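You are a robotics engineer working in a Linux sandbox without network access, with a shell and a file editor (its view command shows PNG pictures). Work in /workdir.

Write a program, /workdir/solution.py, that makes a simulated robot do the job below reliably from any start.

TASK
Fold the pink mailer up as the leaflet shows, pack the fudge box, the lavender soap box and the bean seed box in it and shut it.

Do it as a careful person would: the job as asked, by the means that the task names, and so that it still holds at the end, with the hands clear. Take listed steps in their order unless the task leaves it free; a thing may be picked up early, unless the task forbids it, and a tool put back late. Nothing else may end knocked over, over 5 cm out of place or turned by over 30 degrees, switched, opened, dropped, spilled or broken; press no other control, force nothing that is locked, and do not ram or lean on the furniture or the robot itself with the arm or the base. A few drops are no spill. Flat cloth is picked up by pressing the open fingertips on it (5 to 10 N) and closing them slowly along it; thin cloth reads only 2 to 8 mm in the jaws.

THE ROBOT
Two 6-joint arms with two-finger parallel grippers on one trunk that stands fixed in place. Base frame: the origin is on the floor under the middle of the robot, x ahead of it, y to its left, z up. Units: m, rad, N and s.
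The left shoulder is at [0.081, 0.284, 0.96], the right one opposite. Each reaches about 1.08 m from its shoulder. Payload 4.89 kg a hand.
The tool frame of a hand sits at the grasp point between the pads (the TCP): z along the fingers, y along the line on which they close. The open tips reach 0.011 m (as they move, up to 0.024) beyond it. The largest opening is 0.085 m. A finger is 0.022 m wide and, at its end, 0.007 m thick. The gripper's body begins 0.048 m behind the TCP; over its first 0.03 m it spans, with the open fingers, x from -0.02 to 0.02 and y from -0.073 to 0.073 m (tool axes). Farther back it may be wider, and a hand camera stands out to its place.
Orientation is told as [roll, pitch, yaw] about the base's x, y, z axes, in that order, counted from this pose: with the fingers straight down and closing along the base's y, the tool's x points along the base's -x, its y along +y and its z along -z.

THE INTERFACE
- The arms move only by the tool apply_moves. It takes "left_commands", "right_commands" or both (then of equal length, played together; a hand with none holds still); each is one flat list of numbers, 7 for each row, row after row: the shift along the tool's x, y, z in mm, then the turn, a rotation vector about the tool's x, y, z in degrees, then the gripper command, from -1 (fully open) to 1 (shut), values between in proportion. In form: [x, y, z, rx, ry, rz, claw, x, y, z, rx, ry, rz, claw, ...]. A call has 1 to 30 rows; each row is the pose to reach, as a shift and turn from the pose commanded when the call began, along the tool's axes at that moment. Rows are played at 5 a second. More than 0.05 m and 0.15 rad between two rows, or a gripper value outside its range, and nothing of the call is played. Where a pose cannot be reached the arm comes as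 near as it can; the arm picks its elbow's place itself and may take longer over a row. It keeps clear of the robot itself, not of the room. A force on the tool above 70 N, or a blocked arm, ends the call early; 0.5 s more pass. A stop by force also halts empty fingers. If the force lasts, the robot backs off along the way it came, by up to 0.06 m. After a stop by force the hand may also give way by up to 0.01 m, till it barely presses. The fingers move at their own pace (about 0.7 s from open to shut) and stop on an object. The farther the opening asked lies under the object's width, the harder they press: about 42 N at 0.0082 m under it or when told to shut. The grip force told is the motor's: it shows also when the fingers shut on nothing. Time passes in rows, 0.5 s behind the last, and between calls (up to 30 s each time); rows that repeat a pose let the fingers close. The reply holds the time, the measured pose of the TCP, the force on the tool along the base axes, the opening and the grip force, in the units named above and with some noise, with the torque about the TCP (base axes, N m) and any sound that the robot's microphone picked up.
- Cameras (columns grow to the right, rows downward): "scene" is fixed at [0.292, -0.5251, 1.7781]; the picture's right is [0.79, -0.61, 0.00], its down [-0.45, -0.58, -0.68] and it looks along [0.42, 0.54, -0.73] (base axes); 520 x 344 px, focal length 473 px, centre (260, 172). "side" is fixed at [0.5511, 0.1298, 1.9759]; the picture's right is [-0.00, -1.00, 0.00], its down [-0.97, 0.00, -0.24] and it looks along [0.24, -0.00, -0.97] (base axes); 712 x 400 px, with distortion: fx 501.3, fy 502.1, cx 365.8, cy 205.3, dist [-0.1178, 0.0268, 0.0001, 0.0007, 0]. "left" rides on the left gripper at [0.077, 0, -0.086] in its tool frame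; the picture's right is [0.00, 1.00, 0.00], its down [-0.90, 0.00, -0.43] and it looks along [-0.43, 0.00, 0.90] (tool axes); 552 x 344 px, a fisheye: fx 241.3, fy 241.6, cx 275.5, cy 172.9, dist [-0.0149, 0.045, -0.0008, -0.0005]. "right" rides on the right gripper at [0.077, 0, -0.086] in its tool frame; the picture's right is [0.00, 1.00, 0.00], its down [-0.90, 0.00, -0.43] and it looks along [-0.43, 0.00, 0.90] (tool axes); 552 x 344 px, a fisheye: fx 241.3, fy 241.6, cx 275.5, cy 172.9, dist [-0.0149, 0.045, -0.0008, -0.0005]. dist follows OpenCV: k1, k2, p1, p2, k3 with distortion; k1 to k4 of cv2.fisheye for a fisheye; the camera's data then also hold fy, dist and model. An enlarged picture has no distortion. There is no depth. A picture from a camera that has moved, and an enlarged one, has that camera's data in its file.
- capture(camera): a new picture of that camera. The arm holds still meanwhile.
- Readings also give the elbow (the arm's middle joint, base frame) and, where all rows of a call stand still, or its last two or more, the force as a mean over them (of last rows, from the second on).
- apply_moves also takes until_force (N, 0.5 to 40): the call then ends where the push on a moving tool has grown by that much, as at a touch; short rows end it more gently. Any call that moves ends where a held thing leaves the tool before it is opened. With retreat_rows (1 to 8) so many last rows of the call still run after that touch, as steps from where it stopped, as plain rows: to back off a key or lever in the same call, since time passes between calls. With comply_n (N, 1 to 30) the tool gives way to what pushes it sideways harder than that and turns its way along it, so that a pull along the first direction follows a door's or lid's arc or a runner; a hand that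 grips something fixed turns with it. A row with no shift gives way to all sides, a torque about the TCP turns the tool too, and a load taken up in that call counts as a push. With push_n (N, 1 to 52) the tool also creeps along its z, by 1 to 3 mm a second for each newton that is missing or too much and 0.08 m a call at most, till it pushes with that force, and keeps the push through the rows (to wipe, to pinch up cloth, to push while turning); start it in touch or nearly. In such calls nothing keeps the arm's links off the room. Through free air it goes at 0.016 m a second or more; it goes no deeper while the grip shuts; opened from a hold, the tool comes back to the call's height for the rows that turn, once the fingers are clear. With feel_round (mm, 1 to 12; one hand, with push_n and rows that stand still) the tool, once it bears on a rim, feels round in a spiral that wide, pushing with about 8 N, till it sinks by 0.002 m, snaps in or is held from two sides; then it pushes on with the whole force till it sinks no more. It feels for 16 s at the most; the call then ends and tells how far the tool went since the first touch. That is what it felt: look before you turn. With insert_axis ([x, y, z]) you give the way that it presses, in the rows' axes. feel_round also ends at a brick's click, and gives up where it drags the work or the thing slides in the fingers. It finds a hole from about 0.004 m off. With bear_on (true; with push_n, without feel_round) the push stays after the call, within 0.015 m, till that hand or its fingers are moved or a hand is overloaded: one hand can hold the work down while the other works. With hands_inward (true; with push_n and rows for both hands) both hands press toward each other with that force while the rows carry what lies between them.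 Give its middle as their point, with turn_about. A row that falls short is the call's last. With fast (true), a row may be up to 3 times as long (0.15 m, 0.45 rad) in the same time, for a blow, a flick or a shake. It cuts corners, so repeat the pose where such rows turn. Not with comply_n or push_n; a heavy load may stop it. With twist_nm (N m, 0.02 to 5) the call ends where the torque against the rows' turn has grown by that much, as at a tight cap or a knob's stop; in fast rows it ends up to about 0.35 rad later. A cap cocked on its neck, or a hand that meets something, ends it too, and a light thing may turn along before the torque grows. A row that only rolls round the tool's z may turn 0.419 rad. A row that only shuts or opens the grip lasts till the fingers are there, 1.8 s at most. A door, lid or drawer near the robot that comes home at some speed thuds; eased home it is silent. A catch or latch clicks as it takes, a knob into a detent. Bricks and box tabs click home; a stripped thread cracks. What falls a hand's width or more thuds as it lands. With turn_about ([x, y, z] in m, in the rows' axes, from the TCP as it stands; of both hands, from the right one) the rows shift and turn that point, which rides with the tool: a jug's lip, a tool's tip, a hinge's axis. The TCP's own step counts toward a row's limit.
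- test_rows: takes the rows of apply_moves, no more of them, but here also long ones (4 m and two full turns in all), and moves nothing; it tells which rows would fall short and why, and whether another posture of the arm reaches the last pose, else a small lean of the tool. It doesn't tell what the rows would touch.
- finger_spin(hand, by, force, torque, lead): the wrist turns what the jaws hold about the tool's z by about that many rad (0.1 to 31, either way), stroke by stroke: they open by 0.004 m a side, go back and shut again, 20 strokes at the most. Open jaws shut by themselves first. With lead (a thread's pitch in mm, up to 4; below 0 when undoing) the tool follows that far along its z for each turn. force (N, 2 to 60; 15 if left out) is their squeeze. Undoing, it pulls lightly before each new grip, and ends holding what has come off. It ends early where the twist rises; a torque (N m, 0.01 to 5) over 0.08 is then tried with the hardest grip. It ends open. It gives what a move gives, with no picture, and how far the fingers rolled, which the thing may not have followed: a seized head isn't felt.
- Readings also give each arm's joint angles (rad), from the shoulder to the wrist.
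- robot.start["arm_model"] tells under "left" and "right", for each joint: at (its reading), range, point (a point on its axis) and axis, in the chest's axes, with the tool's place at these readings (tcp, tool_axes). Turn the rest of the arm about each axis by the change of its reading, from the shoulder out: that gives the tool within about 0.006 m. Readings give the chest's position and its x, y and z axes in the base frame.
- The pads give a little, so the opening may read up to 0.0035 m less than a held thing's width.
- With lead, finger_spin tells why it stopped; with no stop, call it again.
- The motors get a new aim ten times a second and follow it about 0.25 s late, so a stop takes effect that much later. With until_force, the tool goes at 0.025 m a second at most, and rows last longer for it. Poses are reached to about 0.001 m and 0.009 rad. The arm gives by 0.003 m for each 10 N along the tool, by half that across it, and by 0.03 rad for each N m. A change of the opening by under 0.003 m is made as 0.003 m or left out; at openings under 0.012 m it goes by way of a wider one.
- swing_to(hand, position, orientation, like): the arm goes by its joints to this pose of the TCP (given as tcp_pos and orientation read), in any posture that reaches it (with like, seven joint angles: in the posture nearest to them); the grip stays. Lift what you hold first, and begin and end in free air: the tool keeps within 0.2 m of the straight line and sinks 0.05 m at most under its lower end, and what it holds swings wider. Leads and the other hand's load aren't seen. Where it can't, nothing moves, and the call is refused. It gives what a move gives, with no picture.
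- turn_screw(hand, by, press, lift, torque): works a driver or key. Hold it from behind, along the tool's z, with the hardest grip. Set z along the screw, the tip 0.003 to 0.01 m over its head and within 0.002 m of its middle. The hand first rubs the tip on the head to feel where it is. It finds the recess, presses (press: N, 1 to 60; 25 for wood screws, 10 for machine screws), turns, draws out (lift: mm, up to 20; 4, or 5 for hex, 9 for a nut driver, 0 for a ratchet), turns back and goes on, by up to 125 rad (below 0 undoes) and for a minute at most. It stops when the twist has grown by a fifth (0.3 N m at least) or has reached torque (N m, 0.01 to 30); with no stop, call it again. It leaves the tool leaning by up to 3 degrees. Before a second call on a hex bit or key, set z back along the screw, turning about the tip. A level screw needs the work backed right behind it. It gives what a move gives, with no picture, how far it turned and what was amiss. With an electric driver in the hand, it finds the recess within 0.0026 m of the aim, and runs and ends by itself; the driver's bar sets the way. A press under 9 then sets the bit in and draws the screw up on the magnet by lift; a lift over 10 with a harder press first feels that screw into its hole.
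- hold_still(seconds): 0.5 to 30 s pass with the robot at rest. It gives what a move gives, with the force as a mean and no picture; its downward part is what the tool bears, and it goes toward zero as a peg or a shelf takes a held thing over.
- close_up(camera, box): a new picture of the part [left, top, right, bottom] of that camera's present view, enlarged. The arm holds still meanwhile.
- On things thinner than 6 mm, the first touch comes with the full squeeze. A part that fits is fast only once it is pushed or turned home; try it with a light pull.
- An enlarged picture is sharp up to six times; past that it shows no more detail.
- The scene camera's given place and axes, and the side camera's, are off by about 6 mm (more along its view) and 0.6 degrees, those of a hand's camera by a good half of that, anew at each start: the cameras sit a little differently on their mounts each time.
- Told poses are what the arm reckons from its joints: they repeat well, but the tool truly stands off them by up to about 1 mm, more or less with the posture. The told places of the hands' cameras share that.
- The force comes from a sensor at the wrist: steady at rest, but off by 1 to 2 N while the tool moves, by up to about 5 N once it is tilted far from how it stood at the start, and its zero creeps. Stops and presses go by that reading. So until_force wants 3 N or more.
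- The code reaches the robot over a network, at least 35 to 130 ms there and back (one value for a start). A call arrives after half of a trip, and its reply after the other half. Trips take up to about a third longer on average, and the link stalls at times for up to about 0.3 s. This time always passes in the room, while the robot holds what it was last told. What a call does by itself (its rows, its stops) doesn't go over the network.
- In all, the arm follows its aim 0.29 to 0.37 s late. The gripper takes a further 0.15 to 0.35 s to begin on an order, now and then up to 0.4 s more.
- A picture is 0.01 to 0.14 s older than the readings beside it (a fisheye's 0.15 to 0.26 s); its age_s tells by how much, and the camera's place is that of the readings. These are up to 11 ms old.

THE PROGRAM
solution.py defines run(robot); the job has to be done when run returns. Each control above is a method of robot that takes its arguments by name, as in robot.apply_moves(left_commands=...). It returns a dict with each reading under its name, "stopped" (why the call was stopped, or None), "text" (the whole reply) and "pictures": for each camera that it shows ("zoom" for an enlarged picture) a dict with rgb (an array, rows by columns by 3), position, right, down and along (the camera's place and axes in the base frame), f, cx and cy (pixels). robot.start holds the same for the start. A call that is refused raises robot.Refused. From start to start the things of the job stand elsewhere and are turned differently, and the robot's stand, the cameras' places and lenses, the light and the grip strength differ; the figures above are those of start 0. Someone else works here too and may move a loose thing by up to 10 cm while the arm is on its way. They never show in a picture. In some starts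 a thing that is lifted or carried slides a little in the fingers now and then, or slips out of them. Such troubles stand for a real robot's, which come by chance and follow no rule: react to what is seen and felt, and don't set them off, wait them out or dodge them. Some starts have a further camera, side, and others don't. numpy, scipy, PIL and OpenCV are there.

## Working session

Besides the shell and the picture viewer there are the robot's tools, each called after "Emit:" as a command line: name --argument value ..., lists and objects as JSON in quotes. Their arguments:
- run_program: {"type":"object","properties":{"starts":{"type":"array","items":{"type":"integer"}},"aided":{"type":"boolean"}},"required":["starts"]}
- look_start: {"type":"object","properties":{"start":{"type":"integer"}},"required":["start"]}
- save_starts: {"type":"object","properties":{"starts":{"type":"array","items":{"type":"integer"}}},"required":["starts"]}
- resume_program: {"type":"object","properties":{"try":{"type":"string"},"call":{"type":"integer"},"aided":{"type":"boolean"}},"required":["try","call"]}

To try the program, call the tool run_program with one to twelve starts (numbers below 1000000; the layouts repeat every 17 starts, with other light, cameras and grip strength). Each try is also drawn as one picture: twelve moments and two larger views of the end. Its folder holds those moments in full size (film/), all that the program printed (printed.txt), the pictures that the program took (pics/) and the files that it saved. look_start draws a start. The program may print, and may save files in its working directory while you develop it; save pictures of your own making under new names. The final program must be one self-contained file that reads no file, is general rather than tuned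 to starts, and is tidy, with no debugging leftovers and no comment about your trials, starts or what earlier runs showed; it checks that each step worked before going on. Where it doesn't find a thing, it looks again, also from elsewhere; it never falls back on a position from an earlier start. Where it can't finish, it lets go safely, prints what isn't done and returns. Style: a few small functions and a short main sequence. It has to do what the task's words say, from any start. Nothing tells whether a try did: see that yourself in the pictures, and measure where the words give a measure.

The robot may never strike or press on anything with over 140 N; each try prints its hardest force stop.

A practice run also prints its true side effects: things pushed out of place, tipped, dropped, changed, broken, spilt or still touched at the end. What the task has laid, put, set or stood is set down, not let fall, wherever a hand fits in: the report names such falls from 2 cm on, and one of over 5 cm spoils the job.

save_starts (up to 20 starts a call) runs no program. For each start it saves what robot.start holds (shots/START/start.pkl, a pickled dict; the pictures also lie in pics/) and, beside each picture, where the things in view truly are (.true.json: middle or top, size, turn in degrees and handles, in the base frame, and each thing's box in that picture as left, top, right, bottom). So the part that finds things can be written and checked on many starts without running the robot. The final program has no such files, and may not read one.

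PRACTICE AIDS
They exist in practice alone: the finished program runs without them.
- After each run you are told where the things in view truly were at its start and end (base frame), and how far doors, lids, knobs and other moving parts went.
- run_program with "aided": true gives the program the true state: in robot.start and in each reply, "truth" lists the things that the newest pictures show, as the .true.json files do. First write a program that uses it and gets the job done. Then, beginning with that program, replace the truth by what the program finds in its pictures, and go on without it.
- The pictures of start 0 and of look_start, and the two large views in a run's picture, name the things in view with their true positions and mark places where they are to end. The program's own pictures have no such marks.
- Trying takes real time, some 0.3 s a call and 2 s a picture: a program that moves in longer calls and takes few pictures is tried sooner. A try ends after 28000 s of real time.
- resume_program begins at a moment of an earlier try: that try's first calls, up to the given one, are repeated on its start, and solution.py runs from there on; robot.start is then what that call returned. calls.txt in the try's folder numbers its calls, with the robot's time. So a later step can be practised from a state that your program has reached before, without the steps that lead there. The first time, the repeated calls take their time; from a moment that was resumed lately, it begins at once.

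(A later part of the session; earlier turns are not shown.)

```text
truly, at the start (base frame, m): pink mailer middle [0.739, 0.022, 0.741], turned -108.0 degrees; fudge box middle [0.779, 0.408, 0.749], turned -71.0 degrees; pink mailer inside top [0.743, 0.021, 0.743], turned -108.0 degrees; lavender soap box middle [0.827, -0.311, 0.749], turned -146.0 degrees; bean seed box middle [0.812, -0.197, 0.749], turned 85.0 degrees; pink mailer left inner wall middle [0.802, 0.211, 0.741], turned to 0.0 degrees (shut 90.0, open 0.0); pink mailer right inner wall middle [0.676, -0.166, 0.741], turned to 0.0 degrees (shut 90.0, open 0.0); pink mailer left wall top middle [0.791, 0.179, 0.741], turned to 0.0 degrees (shut 90.0, open 0.0); pink mailer left front ear middle [0.697, 0.162, 0.741], turned to -0.0 degrees (shut 90.0, open 0.0); pink mailer right wall top middle [0.687, -0.134, 0.741], turned to 0.0 degrees (shut 90.0, open 0.0); pink mailer left outer wall middle [0.78, 0.146, 0.741], turned to -0.0 degrees (shut 90.0, open 0.0); pink mailer right outer wall middle [0.698, -0.101, 0.741], turned to -0.0 degrees (shut 90.0, open 0.0); pink mailer right back ear middle [0.781, -0.117, 0.741], turned to 0.0 degrees (shut 90.0, open 0.0); pink mailer right front ear middle [0.621, -0.064, 0.741], turned to -0.0 degrees (shut 90.0, open 0.0); pink mailer left back ear middle [0.856, 0.108, 0.741], turned to 0.0 degrees (shut 90.0, open 0.0); pink mailer right lid wing middle [0.865, -0.136, 0.741], turned to 0.0 degrees (shut 90.0, open 0.0)
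truly, at the end (base frame, m): pink mailer middle [0.657, 0.011, 0.741], turned -86.0 degrees; fudge box middle [0.654, 0.066, 0.752], turned 5.0 degrees; pink mailer inside top [0.661, 0.012, 0.743], turned -86.0 degrees; lavender soap box middle [0.662, -0.043, 0.752], turned -177.0 degrees; bean seed box middle [0.656, 0.011, 0.752], turned 4.0 degrees; pink mailer left wall top middle [0.651, 0.106, 0.805], turned to 82.6 degrees (shut 90.0, open 0.0); pink mailer right wall top middle [0.664, -0.084, 0.805], turned to 80.8 degrees (shut 90.0, open 0.0); pink mailer left outer wall middle [0.651, 0.11, 0.773], turned to 89.6 degrees (shut 90.0, open 0.0); pink mailer right outer wall middle [0.664, -0.087, 0.773], turned to 89.6 degrees (shut 90.0, open 0.0); pink mailer left front ear middle [0.621, 0.104, 0.772], turned to 89.5 degrees (shut 90.0, open 0.0); pink mailer right front ear middle [0.633, -0.086, 0.772], turned to 89.5 degrees (shut 90.0, open 0.0); pink mailer left inner wall middle [0.651, 0.103, 0.774], turned to 96.7 degrees (shut 90.0, open 0.0); pink mailer right inner wall middle [0.664, -0.08, 0.775], turned to 98.5 degrees (shut 90.0, open 0.0); pink mailer left lid wing middle [0.653, 0.094, 0.78], turned to 101.4 degrees (shut 90.0, open 0.0); pink mailer right lid wing middle [0.664, -0.071, 0.78], turned to 101.1 degrees (shut 90.0, open 0.0); pink mailer left back ear middle [0.681, 0.108, 0.771], turned to 89.5 degrees (shut 90.0, open 0.0)
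truly, parts that move: pink mailer left inner wall turns from 90 (shut) to 0 (open) degrees: 0 at the start, 0 to 108.5 on the way, 96.7 at the end; pink mailer right inner wall turns from 90 (shut) to 0 (open) degrees: 0 at the start, 0 to 104.3 on the way, 98.5 at the end; pink mailer left wall top turns from 90 (shut) to 0 (open) degrees: 0 at the start, 0 to 98.8 on the way, 82.6 at the end; pink mailer left front ear turns from 90 (shut) to 0 (open) degrees: -0 at the start, -21.7 to 152 on the way, 89.5 at the end; pink mailer right wall top turns from 90 (shut) to 0 (open) degrees: 0 at the start, 0 to 91.2 on the way, 80.8 at the end; pink mailer left outer wall turns from 90 (shut) to 0 (open) degrees: -0 at the start, -0 to 90.4 on the way, 89.6 at the end; pink mailer right outer wall turns from 90 (shut) to 0 (open) degrees: -0 at the start, -0 to 90.4 on the way, 89.6 at the end; pink mailer right back ear turns from 90 (shut) to 0 (open) degrees: 0 at the start, -23.6 to 144 on the way, 89.5 at the end

start 47: the program ran to its end; ended at 533 s after 252 calls; force stops 0; side effects: none; picture: runs/037_start47/film.png
truly, at the start (base frame, m): pink mailer middle [0.799, -0.073, 0.741], turned 41.0 degrees; fudge box middle [0.736, 0.404, 0.749], turned 42.0 degrees; pink mailer inside top [0.797, -0.07, 0.743], turned 41.0 degrees; lavender soap box middle [0.765, -0.294, 0.749], turned -21.0 degrees; bean seed box middle [0.985, -0.315, 0.749], turned 162.0 degrees; pink mailer left inner wall middle [0.65, -0.204, 0.741], turned to 0.0 degrees (shut 90.0, open 0.0); pink mailer left front ear middle [0.766, -0.215, 0.741], turned to -0.0 degrees (shut 90.0, open 0.0); pink mailer tuck flap middle [0.635, 0.115, 0.741], turned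 to -0.0 degrees (shut 90.0, open 0.0); pink mailer right lid wing middle [0.771, 0.127, 0.741], turned to 0.0 degrees (shut 90.0, open 0.0); pink mailer left wall top middle [0.675, -0.182, 0.741], turned to -0.0 degrees (shut 90.0, open 0.0); pink mailer left outer wall middle [0.702, -0.159, 0.741], turned to -0.0 degrees (shut 90.0, open 0.0); pink mailer lid middle [0.688, 0.054, 0.741], turned to -0.0 degrees (shut 90.0, open 0.0); pink mailer right back ear middle [0.833, 0.068, 0.741], turned to 0.0 degrees (shut 90.0, open 0.0); pink mailer left back ear middle [0.655, -0.088, 0.741], turned to 0.0 degrees (shut 90.0, open 0.0); pink mailer front wall middle [0.856, -0.137, 0.741], turned to 0.0 degrees (shut 90.0, open 0.0); pink mailer back wall middle [0.743, -0.009, 0.741], turned to -0.0 degrees (shut 90.0, open 0.0)
truly, at the end (base frame, m): pink mailer middle [0.649, 0.013, 0.741], turned -89.0 degrees; fudge box middle [0.736, 0.404, 0.749], turned 42.0 degrees; pink mailer inside top [0.653, 0.013, 0.743], turned -89.0 degrees; lavender soap box middle [0.774, -0.362, 0.749], turned -22.0 degrees; bean seed box middle [0.985, -0.315, 0.749], turned 162.0 degrees; pink mailer left lid wing middle [0.707, 0.124, 0.857], turned to 0.0 degrees (shut 90.0, open 0.0); pink mailer right lid wing middle [0.71, -0.096, 0.857], turned to 0.6 degrees (shut 90.0, open 0.0); pink mailer tuck flap middle [0.71, 0.014, 0.937], turned to 1.4 degrees (shut 90.0, open 0.0); pink mailer left front ear middle [0.615, 0.11, 0.774], turned to 83.7 degrees (shut 90.0, open 0.0); pink mailer right front ear middle [0.618, -0.081, 0.774], turned to 91.8 degrees (shut 90.0, open 0.0); pink mailer left inner wall middle [0.646, 0.212, 0.742], turned to -0.1 degrees (shut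 90.0, open 0.0); pink mailer right inner wall middle [0.653, -0.186, 0.742], turned to 0.0 degrees (shut 90.0, open 0.0); pink mailer left back ear middle [0.68, 0.111, 0.773], turned to 85.2 degrees (shut 90.0, open 0.0); pink mailer right back ear middle [0.683, -0.083, 0.773], turned to 84.8 degrees (shut 90.0, open 0.0); pink mailer left wall top middle [0.647, 0.178, 0.742], turned to -0.1 degrees (shut 90.0, open 0.0); pink mailer right wall top middle [0.652, -0.152, 0.742], turned to 0.0 degrees (shut 90.0, open 0.0)
truly, parts that move: pink mailer left inner wall turns from 90 (shut) to 0 (open) degrees: 0 at the start, -0.2 to 0 on the way, -0.1 at the end; pink mailer left front ear turns from 90 (shut) to 0 (open) degrees: -0 at the start, -16 to 153.4 on the way, 83.7 at the end; pink mailer tuck flap turns from 90 (shut) to 0 (open) degrees: -0 at the start, -0 to 2.3 on the way, 1.4 at the end; pink mailer right lid wing turns from 90 (shut) to 0 (open) degrees: 0 at the start, 0 to 0.8 on the way, 0.6 at the end; pink mailer left wall top turns from 90 (shut) to 0 (open) degrees: -0 at the start, -0.3 to 0.1 on the way, -0.1 at the end; pink mailer left outer wall turns from 90 (shut) to 0 (open) degrees: -0 at the start, -3.2 to 0.4 on the way, 0.2 at the end; pink mailer lid turns from 90 (shut) to 0 (open) degrees: -0 at the start, -11.9 to 9.6 on the way, 1.4 at the end; pink mailer right back ear turns from 90 (shut) to 0 (open) degrees: 0 at the start, -26.7 to 143.8 on the way, 84.8 at the end
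Stopped: the ears would not stay folded. Not done: folding the tray, folding the lid's flaps, packing, shutting the lid.

start 48: the program ran to its end; ended at 736 s after 369 calls; force stops 0; side effects: none; picture: runs/037_start48/film.png
truly, at the start (base frame, m): pink mailer middle [0.746, -0.151, 0.741], turned -86.0 degrees; fudge box middle [0.852, 0.16, 0.749], turned -26.0 degrees; pink mailer inside top [0.75, -0.151, 0.743], turned -86.0 degrees; lavender soap box middle [0.858, -0.377, 0.749], turned -63.0 degrees; bean seed box middle [0.782, -0.487, 0.749], turned 134.0 degrees; pink mailer right front ear middle [0.671, -0.276, 0.741], turned to -0.0 degrees (shut 90.0, open 0.0); pink mailer right inner wall middle [0.761, -0.349, 0.741], turned to 0.0 degrees (shut 90.0, open 0.0); pink mailer right wall top middle [0.759, -0.315, 0.741], turned to 0.0 degrees (shut 90.0, open 0.0); pink mailer right outer wall middle [0.756, -0.281, 0.741], turned to -0.0 degrees (shut 90.0, open 0.0); pink mailer left front ear middle [0.653, -0.039, 0.741], turned to -0.0 degrees (shut 90.0, open 0.0); pink mailer left inner wall middle [0.731, 0.048, 0.741], turned to 0.0 degrees (shut 90.0, open 0.0); pink mailer left wall top middle [0.733, 0.013, 0.741], turned to 0.0 degrees (shut 90.0, open 0.0); pink mailer left outer wall middle [0.736, -0.021, 0.741], turned to -0.0 degrees (shut 90.0, open 0.0); pink mailer front wall middle [0.661, -0.158, 0.741], turned to 0.0 degrees (shut 90.0, open 0.0); pink mailer right back ear middle [0.839, -0.263, 0.741], turned to 0.0 degrees (shut 90.0, open 0.0); pink mailer left back ear middle [0.821, -0.026, 0.741], turned to 0.0 degrees (shut 90.0, open 0.0)
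truly, at the end (base frame, m): pink mailer middle [0.708, 0.012, 0.741], turned -88.0 degrees; fudge box middle [0.707, 0.067, 0.752], turned 4.0 degrees; pink mailer inside top [0.712, 0.013, 0.743], turned -88.0 degrees; lavender soap box middle [0.711, -0.042, 0.752], turned 1.0 degrees; bean seed box middle [0.709, 0.012, 0.752], turned -178.0 degrees; pink mailer right wall top middle [0.712, -0.083, 0.805], turned to 79.7 degrees (shut 90.0, open 0.0); pink mailer left wall top middle [0.704, 0.108, 0.805], turned to 82.1 degrees (shut 90.0, open 0.0); pink mailer right outer wall middle [0.712, -0.086, 0.773], turned to 89.6 degrees (shut 90.0, open 0.0); pink mailer left outer wall middle [0.704, 0.111, 0.773], turned to 89.6 degrees (shut 90.0, open 0.0); pink mailer left front ear middle [0.673, 0.106, 0.772], turned to 89.5 degrees (shut 90.0, open 0.0); pink mailer right front ear middle [0.681, -0.084, 0.772], turned to 89.5 degrees (shut 90.0, open 0.0); pink mailer right inner wall middle [0.712, -0.079, 0.775], turned to 99.6 degrees (shut 90.0, open 0.0); pink mailer left inner wall middle [0.704, 0.104, 0.774], turned to 97.2 degrees (shut 90.0, open 0.0); pink mailer right lid wing middle [0.712, -0.07, 0.78], turned to 101.3 degrees (shut 90.0, open 0.0); pink mailer left lid wing middle [0.705, 0.095, 0.78], turned to 101.2 degrees (shut 90.0, open 0.0); pink mailer right back ear middle [0.742, -0.081, 0.771], turned to 89.5 degrees (shut 90.0, open 0.0)
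truly, parts that move: pink mailer right front ear turns from 90 (shut) to 0 (open) degrees: -0 at the start, -20.3 to 153.4 on the way, 89.5 at the end; pink mailer right inner wall turns from 90 (shut) to 0 (open) degrees: 0 at the start, 0 to 109.5 on the way, 99.6 at the end; pink mailer right wall top turns from 90 (shut) to 0 (open) degrees: 0 at the start, 0 to 90.2 on the way, 79.7 at the end; pink mailer right outer wall turns from 90 (shut) to 0 (open) degrees: -0 at the start, -0 to 90.4 on the way, 89.6 at the end; pink mailer left front ear turns from 90 (shut) to 0 (open) degrees: -0 at the start, -20.3 to 153.1 on the way, 89.5 at the end; pink mailer left inner wall turns from 90 (shut) to 0 (open) degrees: 0 at the start, 0 to 108.9 on the way, 97.2 at the end; pink mailer left wall top turns from 90 (shut) to 0 (open) degrees: 0 at the start, 0 to 99.4 on the way, 82.1 at the end; pink mailer left outer wall turns from 90 (shut) to 0 (open) degrees: -0 at the start, -0 to 90.4 on the way, 89.6 at the end

start 50: the program ran to its end; ended at 741 s after 364 calls; force stops 0; side effects: none; picture: runs/037_start50/film.png
truly, at the start (base frame, m): pink mailer middle [0.733, 0.081, 0.741], turned -64.0 degrees; fudge box middle [0.755, 0.32, 0.749], turned 178.0 degrees; pink mailer inside top [0.737, 0.083, 0.743], turned -64.0 degrees; lavender soap box middle [0.754, -0.166, 0.749], turned 94.0 degrees; bean seed box middle [0.852, -0.25, 0.749], turned -155.0 degrees; pink mailer left front ear middle [0.606, 0.151, 0.741], turned to -0.0 degrees (shut 90.0, open 0.0); pink mailer left inner wall middle [0.646, 0.26, 0.741], turned to 0.0 degrees (shut 90.0, open 0.0); pink mailer left wall top middle [0.661, 0.229, 0.741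], turned to 0.0 degrees (shut 90.0, open 0.0); pink mailer right front ear middle [0.709, -0.063, 0.741], turned to -0.0 degrees (shut 90.0, open 0.0); pink mailer left outer wall middle [0.676, 0.198, 0.741], turned to -0.0 degrees (shut 90.0, open 0.0); pink mailer front wall middle [0.656, 0.044, 0.741], turned to 0.0 degrees (shut 90.0, open 0.0); pink mailer left back ear middle [0.757, 0.224, 0.741], turned to 0.0 degrees (shut 90.0, open 0.0); pink mailer right inner wall middle [0.82, -0.098, 0.741], turned to 0.0 degrees (shut 90.0, open 0.0); pink mailer right wall top middle [0.805, -0.068, 0.741], turned to 0.0 degrees (shut 90.0, open 0.0); pink mailer right outer wall middle [0.79, -0.036, 0.741], turned to -0.0 degrees (shut 90.0, open 0.0); pink mailer back wall middle [0.81, 0.118, 0.741], turned to -0.0 degrees (shut 90.0, open 0.0)
truly, at the end (base frame, m): pink mailer middle [0.656, 0.011, 0.741], turned -88.0 degrees; fudge box middle [0.654, 0.066, 0.752], turned -177.0 degrees; pink mailer inside top [0.66, 0.011, 0.743], turned -88.0 degrees; lavender soap box middle [0.656, -0.043, 0.752], turned 0.0 degrees; bean seed box middle [0.655, 0.012, 0.752], turned -178.0 degrees; pink mailer left wall top middle [0.653, 0.106, 0.805], turned to 81.9 degrees (shut 90.0, open 0.0); pink mailer right wall top middle [0.659, -0.084, 0.805], turned to 80.4 degrees (shut 90.0, open 0.0); pink mailer left outer wall middle [0.653, 0.11, 0.773], turned to 89.6 degrees (shut 90.0, open 0.0); pink mailer right outer wall middle [0.659, -0.087, 0.773], turned to 89.6 degrees (shut 90.0, open 0.0); pink mailer left front ear middle [0.622, 0.105, 0.772], turned to 89.5 degrees (shut 90.0, open 0.0); pink mailer right front ear middle [0.629, -0.085, 0.772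], turned to 89.5 degrees (shut 90.0, open 0.0); pink mailer left inner wall middle [0.653, 0.103, 0.774], turned to 97.4 degrees (shut 90.0, open 0.0); pink mailer right inner wall middle [0.659, -0.08, 0.775], turned to 98.9 degrees (shut 90.0, open 0.0); pink mailer left lid wing middle [0.654, 0.094, 0.779], turned to 101.2 degrees (shut 90.0, open 0.0); pink mailer right lid wing middle [0.66, -0.071, 0.779], turned to 101.1 degrees (shut 90.0, open 0.0); pink mailer left back ear middle [0.682, 0.107, 0.771], turned to 89.5 degrees (shut 90.0, open 0.0)
truly, parts that move: pink mailer left front ear turns from 90 (shut) to 0 (open) degrees: -0 at the start, -21.7 to 150.7 on the way, 89.5 at the end; pink mailer left inner wall turns from 90 (shut) to 0 (open) degrees: 0 at the start, 0 to 108.5 on the way, 97.4 at the end; pink mailer left wall top turns from 90 (shut) to 0 (open) degrees: 0 at the start, 0 to 99.6 on the way, 81.9 at the end; pink mailer right front ear turns from 90 (shut) to 0 (open) degrees: -0 at the start, -21.7 to 152.3 on the way, 89.5 at the end; pink mailer left outer wall turns from 90 (shut) to 0 (open) degrees: -0 at the start, -0 to 90.4 on the way, 89.6 at the end; pink mailer front wall turns from 90 (shut) to 0 (open) degrees: 0 at the start, -1 to 144.2 on the way, 89.2 at the end; pink mailer left back ear turns from 90 (shut) to 0 (open) degrees: 0 at the start, -24.9 to 147.1 on the way, 89.5 at the end; pink mailer right inner wall turns from 90 (shut) to 0 (open) degrees: 0 at the start, 0 to 109.6 on the way, 98.9 at the end
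```

```bash
cd /workdir; dev/sm 037; ls runs | tail -20; wc -l dev/p*.py
```

```text
start34 t=740 slides 2 steps 1 1 1 1 1 draw 0 slips 0 L=91 TF=89 find_mail/pink:0.95,3 find_item/bean:1.00,3 find_mail/pink:0.94,3
start35 t=991 slides 3 steps 1 1 3 1 1 draw 1 slips 1 L=91 TF=88 find_item/lave:0.40,89 find_mail/pink:1.00,3 find_mail/pink:0.88,3 find_mail/pink:0.95,4 find_mail/pink:0.95,4 find_mail/pink:0.93,4 find_mail/pink:0.89,4 find_mail/pink:0.95,4 find_mail/pink:0.95,4 find_mail/pink:0.93,4 find_mail/pink:0.94,4 find_mail/pink:1.00,3
start36 t=564 slides 3 steps 1 1 3 0 0 draw 0 slips 0   PRINT Stopped: the ears would not stay folded. Not done: folding the tray, folding the lid
start38 t=714 slides 2 steps 1 1 1 1 1 draw 0 slips 0 TF=88 L=91 find_mail/pink:0.99,3 find_mail/pink:0.87,4 find_mail/pink:0.96,4 find_mail/pink:0.95,4 find_mail/pink:0.95,4 find_mail/pink:0.95,4 find_mail/pink:0.94,4 find_mail/pink:0.95,4 find_mail/pink:1.00,4
start39 t=732 slides 2 steps 1 1 1 1 1 draw 0 slips 0 L=91 TF=88 find_mail/pink:0.88,3 find_mail/pink:0.95,3 find_mail/pink:0.95,3 find_mail/pink:0.95,3 find_mail/pink:0.95,4 find_mail/pink:0.95,4 find_mail/pink:0.95,3 find_mail/pink:1.00,4
start42 t=862 slides 3 steps 1 1 3 1 0 draw 0 slips 1 TF=62 L=-24 survey/lave:0.23,377 survey/lave:0.00,145 survey/lave:0.62,1 find_item/lave:0.00,107 survey/lave:0.31,84 survey/lave:0.31,411 survey/lave:0.31,84 survey/lave:0.16,84 PRINT Stopped: the lavender soap box is not to be seen. Not done: packing, shutting the li
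start43 t=740 slides 2 steps 1 1 1 1 0 draw 14 slips 0 L=-24 TF=61 find_mail/pink:0.89,3 find_mail/pink:0.95,3 find_mail/pink:0.95,3 find_mail/pink:0.96,3 find_mail/pink:0.95,3 find_mail/pink:0.95,3 find_mail/pink:0.95,3 find_mail/pink:0.95,3 find_mail/pink:0.95,3 find_mail/pink:0.96,3 find_mail/pink:0.96,3 find_mail/pink:0.95,3 find_mail/pink:0.96,3 find_mail/pink:0.96,3 find_mail/pink:0.95,3 find_mail/pink:0.96,3 find_mail/pink:0.95,3 PRINT Stopped: the lavender soap box could not be packed. Not done: packing, shutting the 
start44 t=678 slides 2 steps 1 1 1 1 1 draw 0 slips 0 L=91 TF=88 find_mail/pink:0.95,3 find_mail/pink:0.95,3 find_mail/pink:0.95,3 find_mail/pink:0.93,3 find_mail/pink:0.95,3 find_mail/pink:0.95,3
start45 t=732 slides 2 steps 1 1 1 1 1 draw 0 slips 0 L=91 TF=89 find_mail/pink:0.99,3 find_mail/pink:0.88,4 find_mail/pink:0.95,4 find_mail/pink:0.95,4 find_mail/pink:0.95,4 find_mail/pink:0.95,4 find_item/lave:0.83,5 find_mail/pink:0.95,4 flat_in_t/lave:0.83,3 find_mail/pink:0.93,4 find_mail/pink:0.95,4 find_mail/pink:1.00,4
start47 t=533 slides 3 steps 1 1 3 0 0 draw 0 slips 0  find_item/lave:1.00,3 find_item/lave:1.00,3 PRINT Stopped: the ears would not stay folded. Not done: folding the tray, folding the lid
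start48 t=736 slides 2 steps 1 1 1 1 1 draw 0 slips 1 L=91 TF=89 find_mail/pink:1.00,4 find_mail/pink:0.88,3 find_mail/pink:0.95,4 find_mail/pink:0.95,4 find_mail/pink:0.95,4 find_mail/pink:0.95,4 find_mail/pink:0.95,4 find_mail/pink:0.95,4 find_mail/pink:0.94,4 find_mail/pink:1.00,3
start50 t=740 slides 2 steps 1 1 1 1 1 draw 0 slips 0 TF=88 L=91 find_mail/pink:1.00,3 find_mail/pink:0.88,3 find_mail/pink:0.95,3 find_mail/pink:0.95,3 find_mail/pink:0.95,3 find_mail/pink:0.95,3 find_mail/pink:0.95,3 find_mail/pink:0.95,3 find_mail/pink:1.00,4
036_start20
036_start21
036_start22
036_start23
036_start24
036_start26
036_start28
036_start29
037_start34
037_start35
037_start36
037_start38
037_start39
037_start42
037_start43
037_start44
037_start45
037_start47
037_start48
037_start50
  198 dev/p1.py
  140 dev/p2.py
   16 dev/p2b.py
   82 dev/p2c.py
  188 dev/p3.py
  212 dev/p4.py
  228 dev/p5.py
 1064 total
```

```bash
cd /workdir; cat dev/p1.py dev/p2.py dev/p2b.py dev/p2c.py
```

```text
"""Folds the pink mailer, packs the three small boxes in it and shuts it.

Lengths are mm and angles degrees. U points to the robot's right, V away from it and Z up from the
table top. A place is (u, v, turn). The mailer's own frame sits in the middle of its base, with V
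toward the lid. A side is +1 for right and -1 for left, for the hands and the mailer alike.
"""
import re
from collections import namedtuple
from contextlib import suppress
from itertools import combinations

import cv2
import numpy as np
from scipy.optimize import least_squares
from scipy.spatial.distance import cdist
from scipy.spatial.transform import Rotation

U, V, Z = np.eye(3)
HAND = {1: "right", -1: "left"}
TO_BASE = np.column_stack([-V, U, Z])
ORIGIN = np.zeros(3)
FULL_GAP = 85
CARD = 1.4          # half the card's thickness

Pose = namedtuple("Pose", "tip axes gap", defaults=[0])     # middle of the fingertips, tool axes, opening


class Unfinished(Exception):
    """A step did not work and cannot be put right."""


def require(condition, trouble):
    if not condition:
        raise Unfinished(trouble)


# ---------------------------------------------------------------- geometry

def unit(vector):
    return np.asarray(vector, float) / np.linalg.norm(vector)


def sincos(angle):
    return np.sin(np.radians(angle)), np.cos(np.radians(angle))


def wrap(angle, period=360):
    return (angle + period / 2) % period - period / 2


def yaw(angle):
    s, c = sincos(angle)
    return np.array([[c, -s, 0], [s, c, 0], [0, 0, 1]])


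def placed(place, points):
    """Points of a thing's own frame, in the table's frame."""
    return np.asarray(points, float) @ yaw(place[2]).T + [place[0], place[1], 0]


def tool_axes(along, camera):
    z = unit(along)
    x = unit(camera - z * (camera @ z))
    return np.column_stack([x, np.cross(z, x), z])


def lean(angle, toward, camera):
    """Tool axes of a hand that points down with its body leaning toward a direction."""
    s, c = sincos(angle)
    return tool_axes(-s * unit(toward) - c * Z, camera)


def overhang(gap):
    """How far the fingertips stand beyond the TCP at an opening."""
    return np.sqrt(57.5 ** 2 - (gap / 2 - 5.7) ** 2) - 33


UPRIGHT = tool_axes(-Z, -V)


# ---------------------------------------------------------------- the robot

class Rig:
    """The two hands, moved by poses of their fingertips, and what is known of the table."""

    def __init__(self, robot):
        self.robot, self.reading = robot, robot.start
        self.floor = np.array([0.0, 0.0, 740.0])    # the table frame's origin; its height gets measured
        self.edge = None                            # v of the table's front edge
        self.box = None                             # place of the mailer
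        self.items = {}                             # places of the small boxes, by name
        self.mount = {side: np.zeros(6) for side in HAND}
        self.aim = {side: self.measured(side) for side in HAND}
        self.heard = ""

    def measured(self, side):
        """The TCP, tool axes and opening that the hand reads, in the base frame."""
        name = HAND[side]
        axes = Rotation.from_euler("xyz", self.reading[name + "_orientation"]).as_matrix() * [-1, 1, -1]
        return np.array(self.reading[name + "_tcp_pos"]) * 1000, axes, min(self.opening(side), FULL_GAP)

    def opening(self, side):
        return self.reading[HAND[side] + "_opening"] * 1000

    def force(self, side):
        return np.array(self.reading[HAND[side] + "_contact_force"]) @ TO_BASE

    def pose(self, side, frame=ORIGIN, measured=False):
        """The pose that the hand was last told, or the one it reads, in a frame."""
        tcp, axes, gap = self.measured(side) if measured else self.aim[side]
        turn = TO_BASE @ yaw(frame[2])
        tip = tcp + axes[:, 2] * overhang(gap) - self.floor - TO_BASE @ placed(frame, ORIGIN)
        return Pose(tip @ turn, turn.T @ axes, gap)

    def rows(self, side, way, frame, step, turn):
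        """Base-frame rows through the poses of a way, at most step and turn apart."""
        rows = [self.aim[side]]
        for tip, axes, gap in way:
            axes = TO_BASE @ yaw(frame[2]) @ axes
            tcp = self.floor + TO_BASE @ placed(frame, tip) - axes[:, 2] * overhang(gap)
            tcp0, axes0, gap0 = rows[-1]
            spin = Rotation.from_matrix(axes0.T @ axes).as_rotvec()
            count = np.ceil(max(np.linalg.norm(tcp - tcp0) / step, np.degrees(np.linalg.norm(spin)) / turn, 1) - 1e-6)
            rows += [(tcp0 + (tcp - tcp0) * k, axes0 @ Rotation.from_rotvec(spin * k).as_matrix(), gap0 + (gap - gap0) * k)
                     for k in np.arange(1, count + 1) / count]
        return rows[1:]

    def commands(self, side, rows):
        tcp0, axes0, _ = self.aim[side]
        return [float(number) for tcp, axes, gap in rows for number in
                (*(tcp - tcp0) @ axes0, *Rotation.from_matrix(axes0.T @ axes).as_rotvec(degrees=True),
                 np.clip(1 - 2 * gap / FULL_GAP, -1, 1))]

    def call(self, control, **arguments):
        self.reading = getattr(self.robot, control)(**arguments)
        self.heard += " ".join(re.findall(r"heard:.*", self.reading["text"]))
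        return self.reading["stopped"]

    def play(self, plan, options):
        """Plays up to 30 rows for each hand; gives why the call stopped and how many rows it got through."""
        before = dict(self.aim)
        stop = self.call("apply_moves", **{HAND[s] + "_commands": self.commands(s, plan[s]) for s in plan}, **options)
        row = re.search(r"row (\d+)", stop or "")
        if stop:
            self.aim = {side: (*self.measured(side)[:2], before[side][2]) for side in HAND}
        for side, rows in plan.items():
            done = int(row.group(1)) if row else 1 if stop else len(rows)
            tcp, axes, _ = self.measured(side)
            if not stop:
                self.aim[side] = rows[-1]
                if np.linalg.norm(tcp - rows[-1][0]) > 9 + 0.6 * np.linalg.norm(self.force(side)):
                    self.aim[side] = (tcp, axes, rows[-1][2])
                    raise Unfinished(f"the {HAND[side]} hand cannot reach where it has to go")
                continue
            if "row's line" in stop:
                start, end = ([before[side]] + rows)[done - 1][0], rows[done - 1][0]
                along = end - start
                tcp, axes = start + along * ((tcp - start) @ along) / max(along @ along, 1e-9), rows[done - 1][1]
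            self.aim[side] = (tcp, axes, rows[done - 1][2])
        return stop, done

    def move(self, ways, frame=None, step=40, turn=8, carrying=False, **options):
        """Takes the hands along their ways, by default in the mailer's frame. Tells whether they
        got to the end: a touch that was asked for ends the move early, as does losing a carried thing."""
        frame = self.box if frame is None else frame
        for side, (tcp, axes, gap) in self.aim.items():
            if np.linalg.norm(self.force(side)) < 2.5 and np.linalg.norm(self.measured(side)[0] - tcp) > 1.8:
                self.aim[side] = (self.measured(side)[0], axes, gap)
        plan = {side: self.rows(side, way, frame, step, turn) for side, way in ways.items()}
        left = max(map(len, plan.values()))
        plan = {side: rows + rows[-1:] * (left - len(rows)) for side, rows in plan.items()}
        resting = {side: [self.aim[side]] * left for side in HAND}
        while left:
            stop, done = self.play({side: rows[-left:][:30] for side, rows in plan.items()}, options)
            if stop and "left the tool" not in stop and "until_force" not in options:
                raise Unfinished(f"a hand met something ({stop})")
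            if stop and (carrying or "left the tool" not in stop):
                return False
            if stop:
                plan = {**resting, **plan}
            left -= done - 1 if stop else done
        return True

    def go(self, side, way, **options):
        return self.move({side: way}, **options)

    def wait(self, seconds):
        self.call("hold_still", seconds=seconds)

    def rise(self, sides, height):
        """Lifts the hands that are lower to a height; far out, they come nearer on the way."""
        ways = {}
        for side in sides:
            (u, v, z), axes, gap = self.pose(side)
            if z < height - 1:
                ways[side] = [Pose([u, v, min(height, z + 60)], axes, gap), Pose([u, min(v, 1000 - height), height], axes, gap)]
        if ways:
            self.move(ways, ORIGIN)

# ---------------------------------------------------------------- seeing

Colour = namedtuple("Colour", "mixes step cap")         # mixes of red, green and blue that all rise at its edge, and by how much
Shape = namedtuple("Shape", "colour points normals")    # points on a thing's top rim and the way they face
PINK = Colour([(1.25, -1.5, 1.25)], 7, 200)            # the flat card, also where sunlight bleaches it
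MAROON = Colour([(1, -2, 1)], 7, 30)                    # the card whichever way it faces
YELLOW = Colour([(1, 0, -1), (-1, 2.5, -1.5)], 25, 90)
PURPLE = Colour([(0, -1, 1), (-1.5, -0.5, 2)], 14, 45)
GREEN = Colour([(-1, 1, 0), (0, 1, -1)], 10, 35)


def shape(colour, *lines, spacing=6):
    """A shape from (height, corners) lines that run anticlockwise round a thing."""
    points, normals = [], []
    for height, corners in lines:
        corners = np.array([(u, v, height) for u, v in corners], float)
        for a, b in zip(corners, corners[1:]):
            count = int(np.linalg.norm(b - a) / spacing)
            points += [a + (b - a) * (k + 0.5) / count for k in range(count)]
            normals += [unit(np.cross(b - a, Z))] * count
    return Shape(colour, np.array(points), np.array(normals))


def on_side(side, corners):
    return corners if side > 0 else [(-u, v) for u, v in corners[::-1]]


class View:
    """A picture of a hand's fisheye camera."""

    def __init__(self, rig, side, picture):
        self.rig, self.side, self.picture = rig, side, picture
        self.axes = TO_BASE.T @ np.column_stack([picture["right"], picture["down"], picture["along"]])
        row, column = np.indices(picture["rgb"].shape[:2]) - np.reshape([picture["cy"], picture["cx"]], (2, 1, 1))
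        clear = (row < 12 + 0.62 * np.maximum(0, abs(column) - 25)) & (np.hypot(row, column) < 1.08 * picture["f"])
        rgb = cv2.GaussianBlur(np.float32(picture["rgb"]) + 1, (0, 0), 0.6)
        cast = rgb[clear] / rgb[clear][:, 1:2]
        greyest = np.argsort(np.ptp(cast, axis=1))[:len(cast) // 2]
        self.rgb = np.where(clear[..., None], rgb / np.median(cast[greyest], axis=0), np.float32("nan"))

    def eye(self):
        return (np.array(self.picture["position"]) * 1000 - self.rig.floor) @ TO_BASE

    def pixels(self, points):
        camera, mount = self.picture, self.rig.mount[self.side]
        ray = (points - self.eye()) @ self.axes @ Rotation.from_rotvec(mount[3:], degrees=True).as_matrix() + mount[:3]
        radius = np.hypot(ray[..., 0], ray[..., 1]) + 1e-9
        angle = np.minimum(np.arctan2(radius, ray[..., 2]), 1.5)
        bent = angle * np.polyval([*camera["dist"][::-1], 1], angle ** 2)
        return ray[..., :2] * (bent / radius)[..., None] * [camera["f"], camera["fy"]] + [camera["cx"], camera["cy"]]

    def read(self, colour, pixels):
        """A colour's mixes at a grid of pixels; NaN outside the picture and behind the fingers."""
        rgb = cv2.remap(self.rgb, np.float32(pixels), None, cv2.INTER_LINEAR, borderValue=(np.nan,) * 3)
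        return np.moveaxis(rgb @ np.float32(colour.mixes).T, -1, 0)


def contrast(views, colour, points):
    """For a grid of points: in how many views each lies just inside an edge of a colour."""
    total = 0
    for view in views:
        seen = view.read(colour, view.pixels(points)).min(axis=0)
        around = cv2.blur(np.nan_to_num(seen), (25, 25)) / (cv2.blur(np.float32(np.isfinite(seen)), (25, 25)) + 1e-6)
        total = total + np.nan_to_num(np.clip((seen - np.maximum(around, 0)) / colour.step - 0.3, 0, 1))
    return total


def patch(views, colour, area, height):
    """The middle of the strongest patch of a colour within an area (least and greatest u and v), or None."""
    us, vs = [np.arange(low, high, 3) for low, high in zip(*area)]
    seen = contrast(views, colour, np.dstack(np.broadcast_arrays(us[None], vs[:, None], height)))
    _, top, _, (column, row) = cv2.minMaxLoc(cv2.GaussianBlur(seen, (0, 0), 4, borderType=cv2.BORDER_CONSTANT))
    return np.array([us[column], vs[row]]) if top > 0.4 else None


def search(views, thing, turns, area, cell=3):
    """The place within an area where a shape matches the views best."""
    size = int(np.linalg.norm(thing.points[:, :2], axis=1).max() / cell) + 4
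    us, vs = [np.arange(low - size * cell, high + size * cell + 1, cell) for low, high in zip(*area)]
    levels = {z: (thing.points[:, 2] == z) | (z == 0) for z in {0, *thing.points[:, 2]}}
    maps = {z: contrast(views, thing.colour, np.dstack(np.broadcast_arrays(us[None], vs[:, None], z))) for z in levels}
    best = []
    for angle in turns:
        score = 0
        for z, chosen in levels.items():
            stencil = np.zeros((2 * size + 1,) * 2, "f4")
            for offset in (-8, -4, 4, 8):
                cells = np.rint(placed((0, 0, angle), (thing.points + offset * thing.normals)[chosen]) / cell).astype(int)
                np.add.at(stencil, (cells[:, 1] + size, cells[:, 0] + size), -np.sign(offset))
            score = score + cv2.matchTemplate(maps[z], stencil, cv2.TM_CCORR)
        _, top, _, (column, row) = cv2.minMaxLoc(score)
        best.append((top, us[column + size], vs[row + size], angle))
    return np.array(max(best)[1:], float)


def rim_in_view(view, thing, place, span):
    """Finds a shape's outline within span pixels of where it should be. Gives the points that were found,
    their directions in the picture, how far along these they lie, and how many points were in sight."""
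    outward = thing.normals @ yaw(place[2]).T
    facing = np.sum(outward * (view.eye() - placed(place, thing.points)), axis=1) > 0
    points = thing.points.copy()
    points[facing, 2] = CARD
    pixels = view.pixels(placed(place, points))
    along = view.pixels(placed(place, points) + np.cross(Z, outward)) - pixels
    across = along[:, ::-1] * [-1, 1] / np.linalg.norm(along, axis=1)[:, None]
    profile = view.read(thing.colour, pixels[:, None] + np.linspace(span, -span, 24)[:, None] * across[:, None])
    profile = np.min(profile - profile[..., :3].max(axis=2, keepdims=True), axis=0)
    rise = np.minimum(np.maximum.accumulate(profile, axis=1), thing.colour.cap)
    filled = np.clip(rise / (rise[:, -1:] + 1e-6) * 2 - 0.5, 0, 1)
    found = (rise[:, -1] > thing.colour.step) & (np.sum((filled > 0) & (filled < 1), axis=1) * span / 12 < 3)
    target = np.sum(pixels * across, axis=1) + span * (2 * filled.mean(axis=1) - 1)
    return points[found], across[found], target[found], np.isfinite(rise[:, -1]).sum()


def misfit(views, rims, place):
    return np.concatenate([np.sum(view.pixels(placed(place, points)) * across, axis=1) - target
                           for view, (points, across, target, _) in zip(views, rims)])


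def agreement(views, thing, place, span=4, slack=1.6):
    """The share of a shape's outline in sight that is seen within slack pixels of where it should be."""
    rims = [rim_in_view(view, thing, place, span) for view in views]
    return np.sum(abs(misfit(views, rims, place)) < slack) / max(sum(rim[3] for rim in rims), 0.6 * len(thing.points))


def refine(rig, views, thing, place, calibrate=False):
    """Fits a shape's place, and if asked the cameras' mounts too, to its outline in the views."""
    def residuals(values):
        if calibrate:
            rig.mount = {1: values[4:10], -1: values[10:]}
        prior = np.r_[0.02, 0.02, 0.02, 3, np.tile([0.4] * 3 + [4] * 3, 2)][:len(values)] * (values - first)
        return np.r_[prior, misfit(views, rims, values) + values[3]]

    first = values = np.r_[place, np.zeros(13 if calibrate else 1)]
    for span in (9, 6, 4, 3.5):
        rims = [rim_in_view(view, thing, values, span) for view in views]
        values = least_squares(residuals, values, loss="cauchy", f_scale=span / 5).x
    return np.array([*values[:2], wrap(values[2])])


# ---------------------------------------------------------------- the things

FRONT = [(12, -116.3), (94.7, -116.3), (94.7, -114.3), (119.7, -112), (143.7, -98.3), (143.7, -60.5)]
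FLAP = [(146, -55), (161, -55), (161, -51), (168.2, -51), (227.8, -48.2), (228.5, 0), (227.8, 48.2), (168.2, 51), (161, 51), (161, 55), (146, 55)]
BACK = [(143.7, 60.5), (143.7, 98.3), (119.7, 112), (108, 113)]
LID = [(108, 127.7), (114.3, 132.3), (139.7, 163), (139.7, 194.7), (87.2, 213.3)]
TUCK = [(82, 224), (82, 255), (76, 270), (60, 277), (0, 277)]
BLANK = shape(PINK, *[(2 * CARD, on_side(s, line)) for s in HAND for line in (FRONT, FLAP, BACK, LID, TUCK)])
FLAPS = shape(PINK, *[(2 * CARD, on_side(s, FLAP)) for s in HAND], spacing=3)
TRAY = shape(MAROON, (66, [(-99.7, 50), (-99.7, -53)]), (64, [(-94, -56.7), (94, -56.7)]), (66, [(99.7, -53), (99.7, 50)]), spacing=3)

Item = namedtuple("Item", "name length width shape")
ITEM_HEIGHT = 18
ITEMS = [Item(name, 2 * a, 2 * b, shape(colour, (ITEM_HEIGHT, [(-b, -a), (b, -a), (b, a), (-b, a), (-b, -a)]), spacing=3))
         for name, colour, a, b in (("fudge box", YELLOW, 30, 17), ("lavender soap box", PURPLE, 28, 17), ("bean seed box", GREEN, 26, 16))]


# ---------------------------------------------------------------- finding things

TABLE = ((-600, 540), (600, 1120))      # where things are looked for
SURVEY = [(170, 800, 18, 0, 560), (70, 780, 20, 65, 520), (170, 760, 12, -15, 400), (360, 820, 18, 15, 440)]    # u, v, tilt, roll, distance
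SEEN = 0.55                             # share of an outline that has to be found


def gaze(point, axes, distance):
    """The pose from which a hand's camera sees a point well clear of the shut fingers."""
    return Pose(point - axes @ [77 - 0.17 * distance, 0, distance - 112], axes)


def look(rig, poses, frame):
    rig.move({side: [pose] for side, pose in poses.items()}, frame)
    rig.wait(0.5)
    return [View(rig, side, rig.robot.capture(camera=HAND[side])["pictures"][HAND[side]]) for side in poses]


def look_from(rig, u, v, tilt, roll, distance, frame=ORIGIN, sides=HAND):
    """Pictures of (u, v) with the right hand and of its mirror image with the left."""
    return look(rig, {s: gaze(np.array([s * u, v, 0]), yaw(s * roll) @ lean(tilt, -V, -V), distance) for s in sides}, frame)


def spot(rig, views, thing, turns, area):
    """The place of a shape in the views, or None."""
    place = refine(rig, views, thing, search(views, thing, turns, area))
    return place if agreement(views, thing, place) > SEEN else None


def survey(rig, thing, name, turns, views=()):
    """Finds a shape anywhere on the table, looking from one place after another."""
    place = spot(rig, views, thing, turns, TABLE) if views else None
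    for stand in SURVEY:
        if place is None:
            rig.rise(HAND, 260)
            place = spot(rig, look_from(rig, *stand), thing, turns, TABLE)
    if place is None:
        raise Unfinished(f"the {name} is not to be seen")
    return place


def find_everything(rig):
    """Finds the blank and the small boxes, and sets the cameras' mounts right by the blank's outline."""
    rig.rise(HAND, 260)
    views = [view for stand in SURVEY[2::-1] for view in look_from(rig, *stand)]
    rig.box = refine(rig, views, BLANK, survey(rig, BLANK, "mailer", range(0, 360, 4), views[-2:]), calibrate=True)
    rig.items = {item.name: survey(rig, item.shape, item.name, range(0, 180, 10), views[-2:]) for item in ITEMS}


def find_mailer(rig, thing):
    """Measures the mailer's place from both sides, where it was last known to be or wherever it is now."""
    for _ in range(3):
        rig.rise(HAND, 200)
        views = look_from(rig, *((140, 10, 12) if thing is BLANK else (105, 55, 0)), 30, 380, (*rig.box[:2], 0))
        found = spot(rig, views, thing, rig.box[2] + np.arange(-8, 9, 2), (rig.box[:2] - 20, rig.box[:2] + 20))
        rig.box = survey(rig, thing, "mailer", range(0, 360, 4)) if found is None else found
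        if found is not None:
            return views
    raise Unfinished("the mailer is not to be seen from close by")


def sticks_out(rig, view, point):
    """Whether card is seen at a point of the mailer (u counts toward the camera's side) and not a little further out."""
    points = point + np.array([[(u * np.sign(point[0]), v, 0) for v in (-5, 0, 5)] for u in (0, 40)])
    near, far = view.read(MAROON, view.pixels(placed(rig.box, points * [view.side, 1, 1])))[0]
    return np.max(near - far) > 18


def find_item(rig, item):
    """Takes a close look at a small box where it was last seen, or wherever it is now; gives the hand that looked."""
    for _ in range(3):
        place = rig.items[item.name]
        side = 1 if place[0] > rig.box[0] else -1
        rig.rise([side], 110)
        views = look(rig, {side: gaze(ITEM_HEIGHT * Z, lean(22, -V, -V), 230)}, (*place[:2], 0))
        found = spot(rig, views, item.shape, range(0, 180, 10), (place[:2] - 45, place[:2] + 45))
        rig.items[item.name] = survey(rig, item.shape, item.name, range(0, 180, 10)) if found is None else found
        if found is not None:
            return side
    raise Unfinished(f"the {item.name} is not to be seen from close by")
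```

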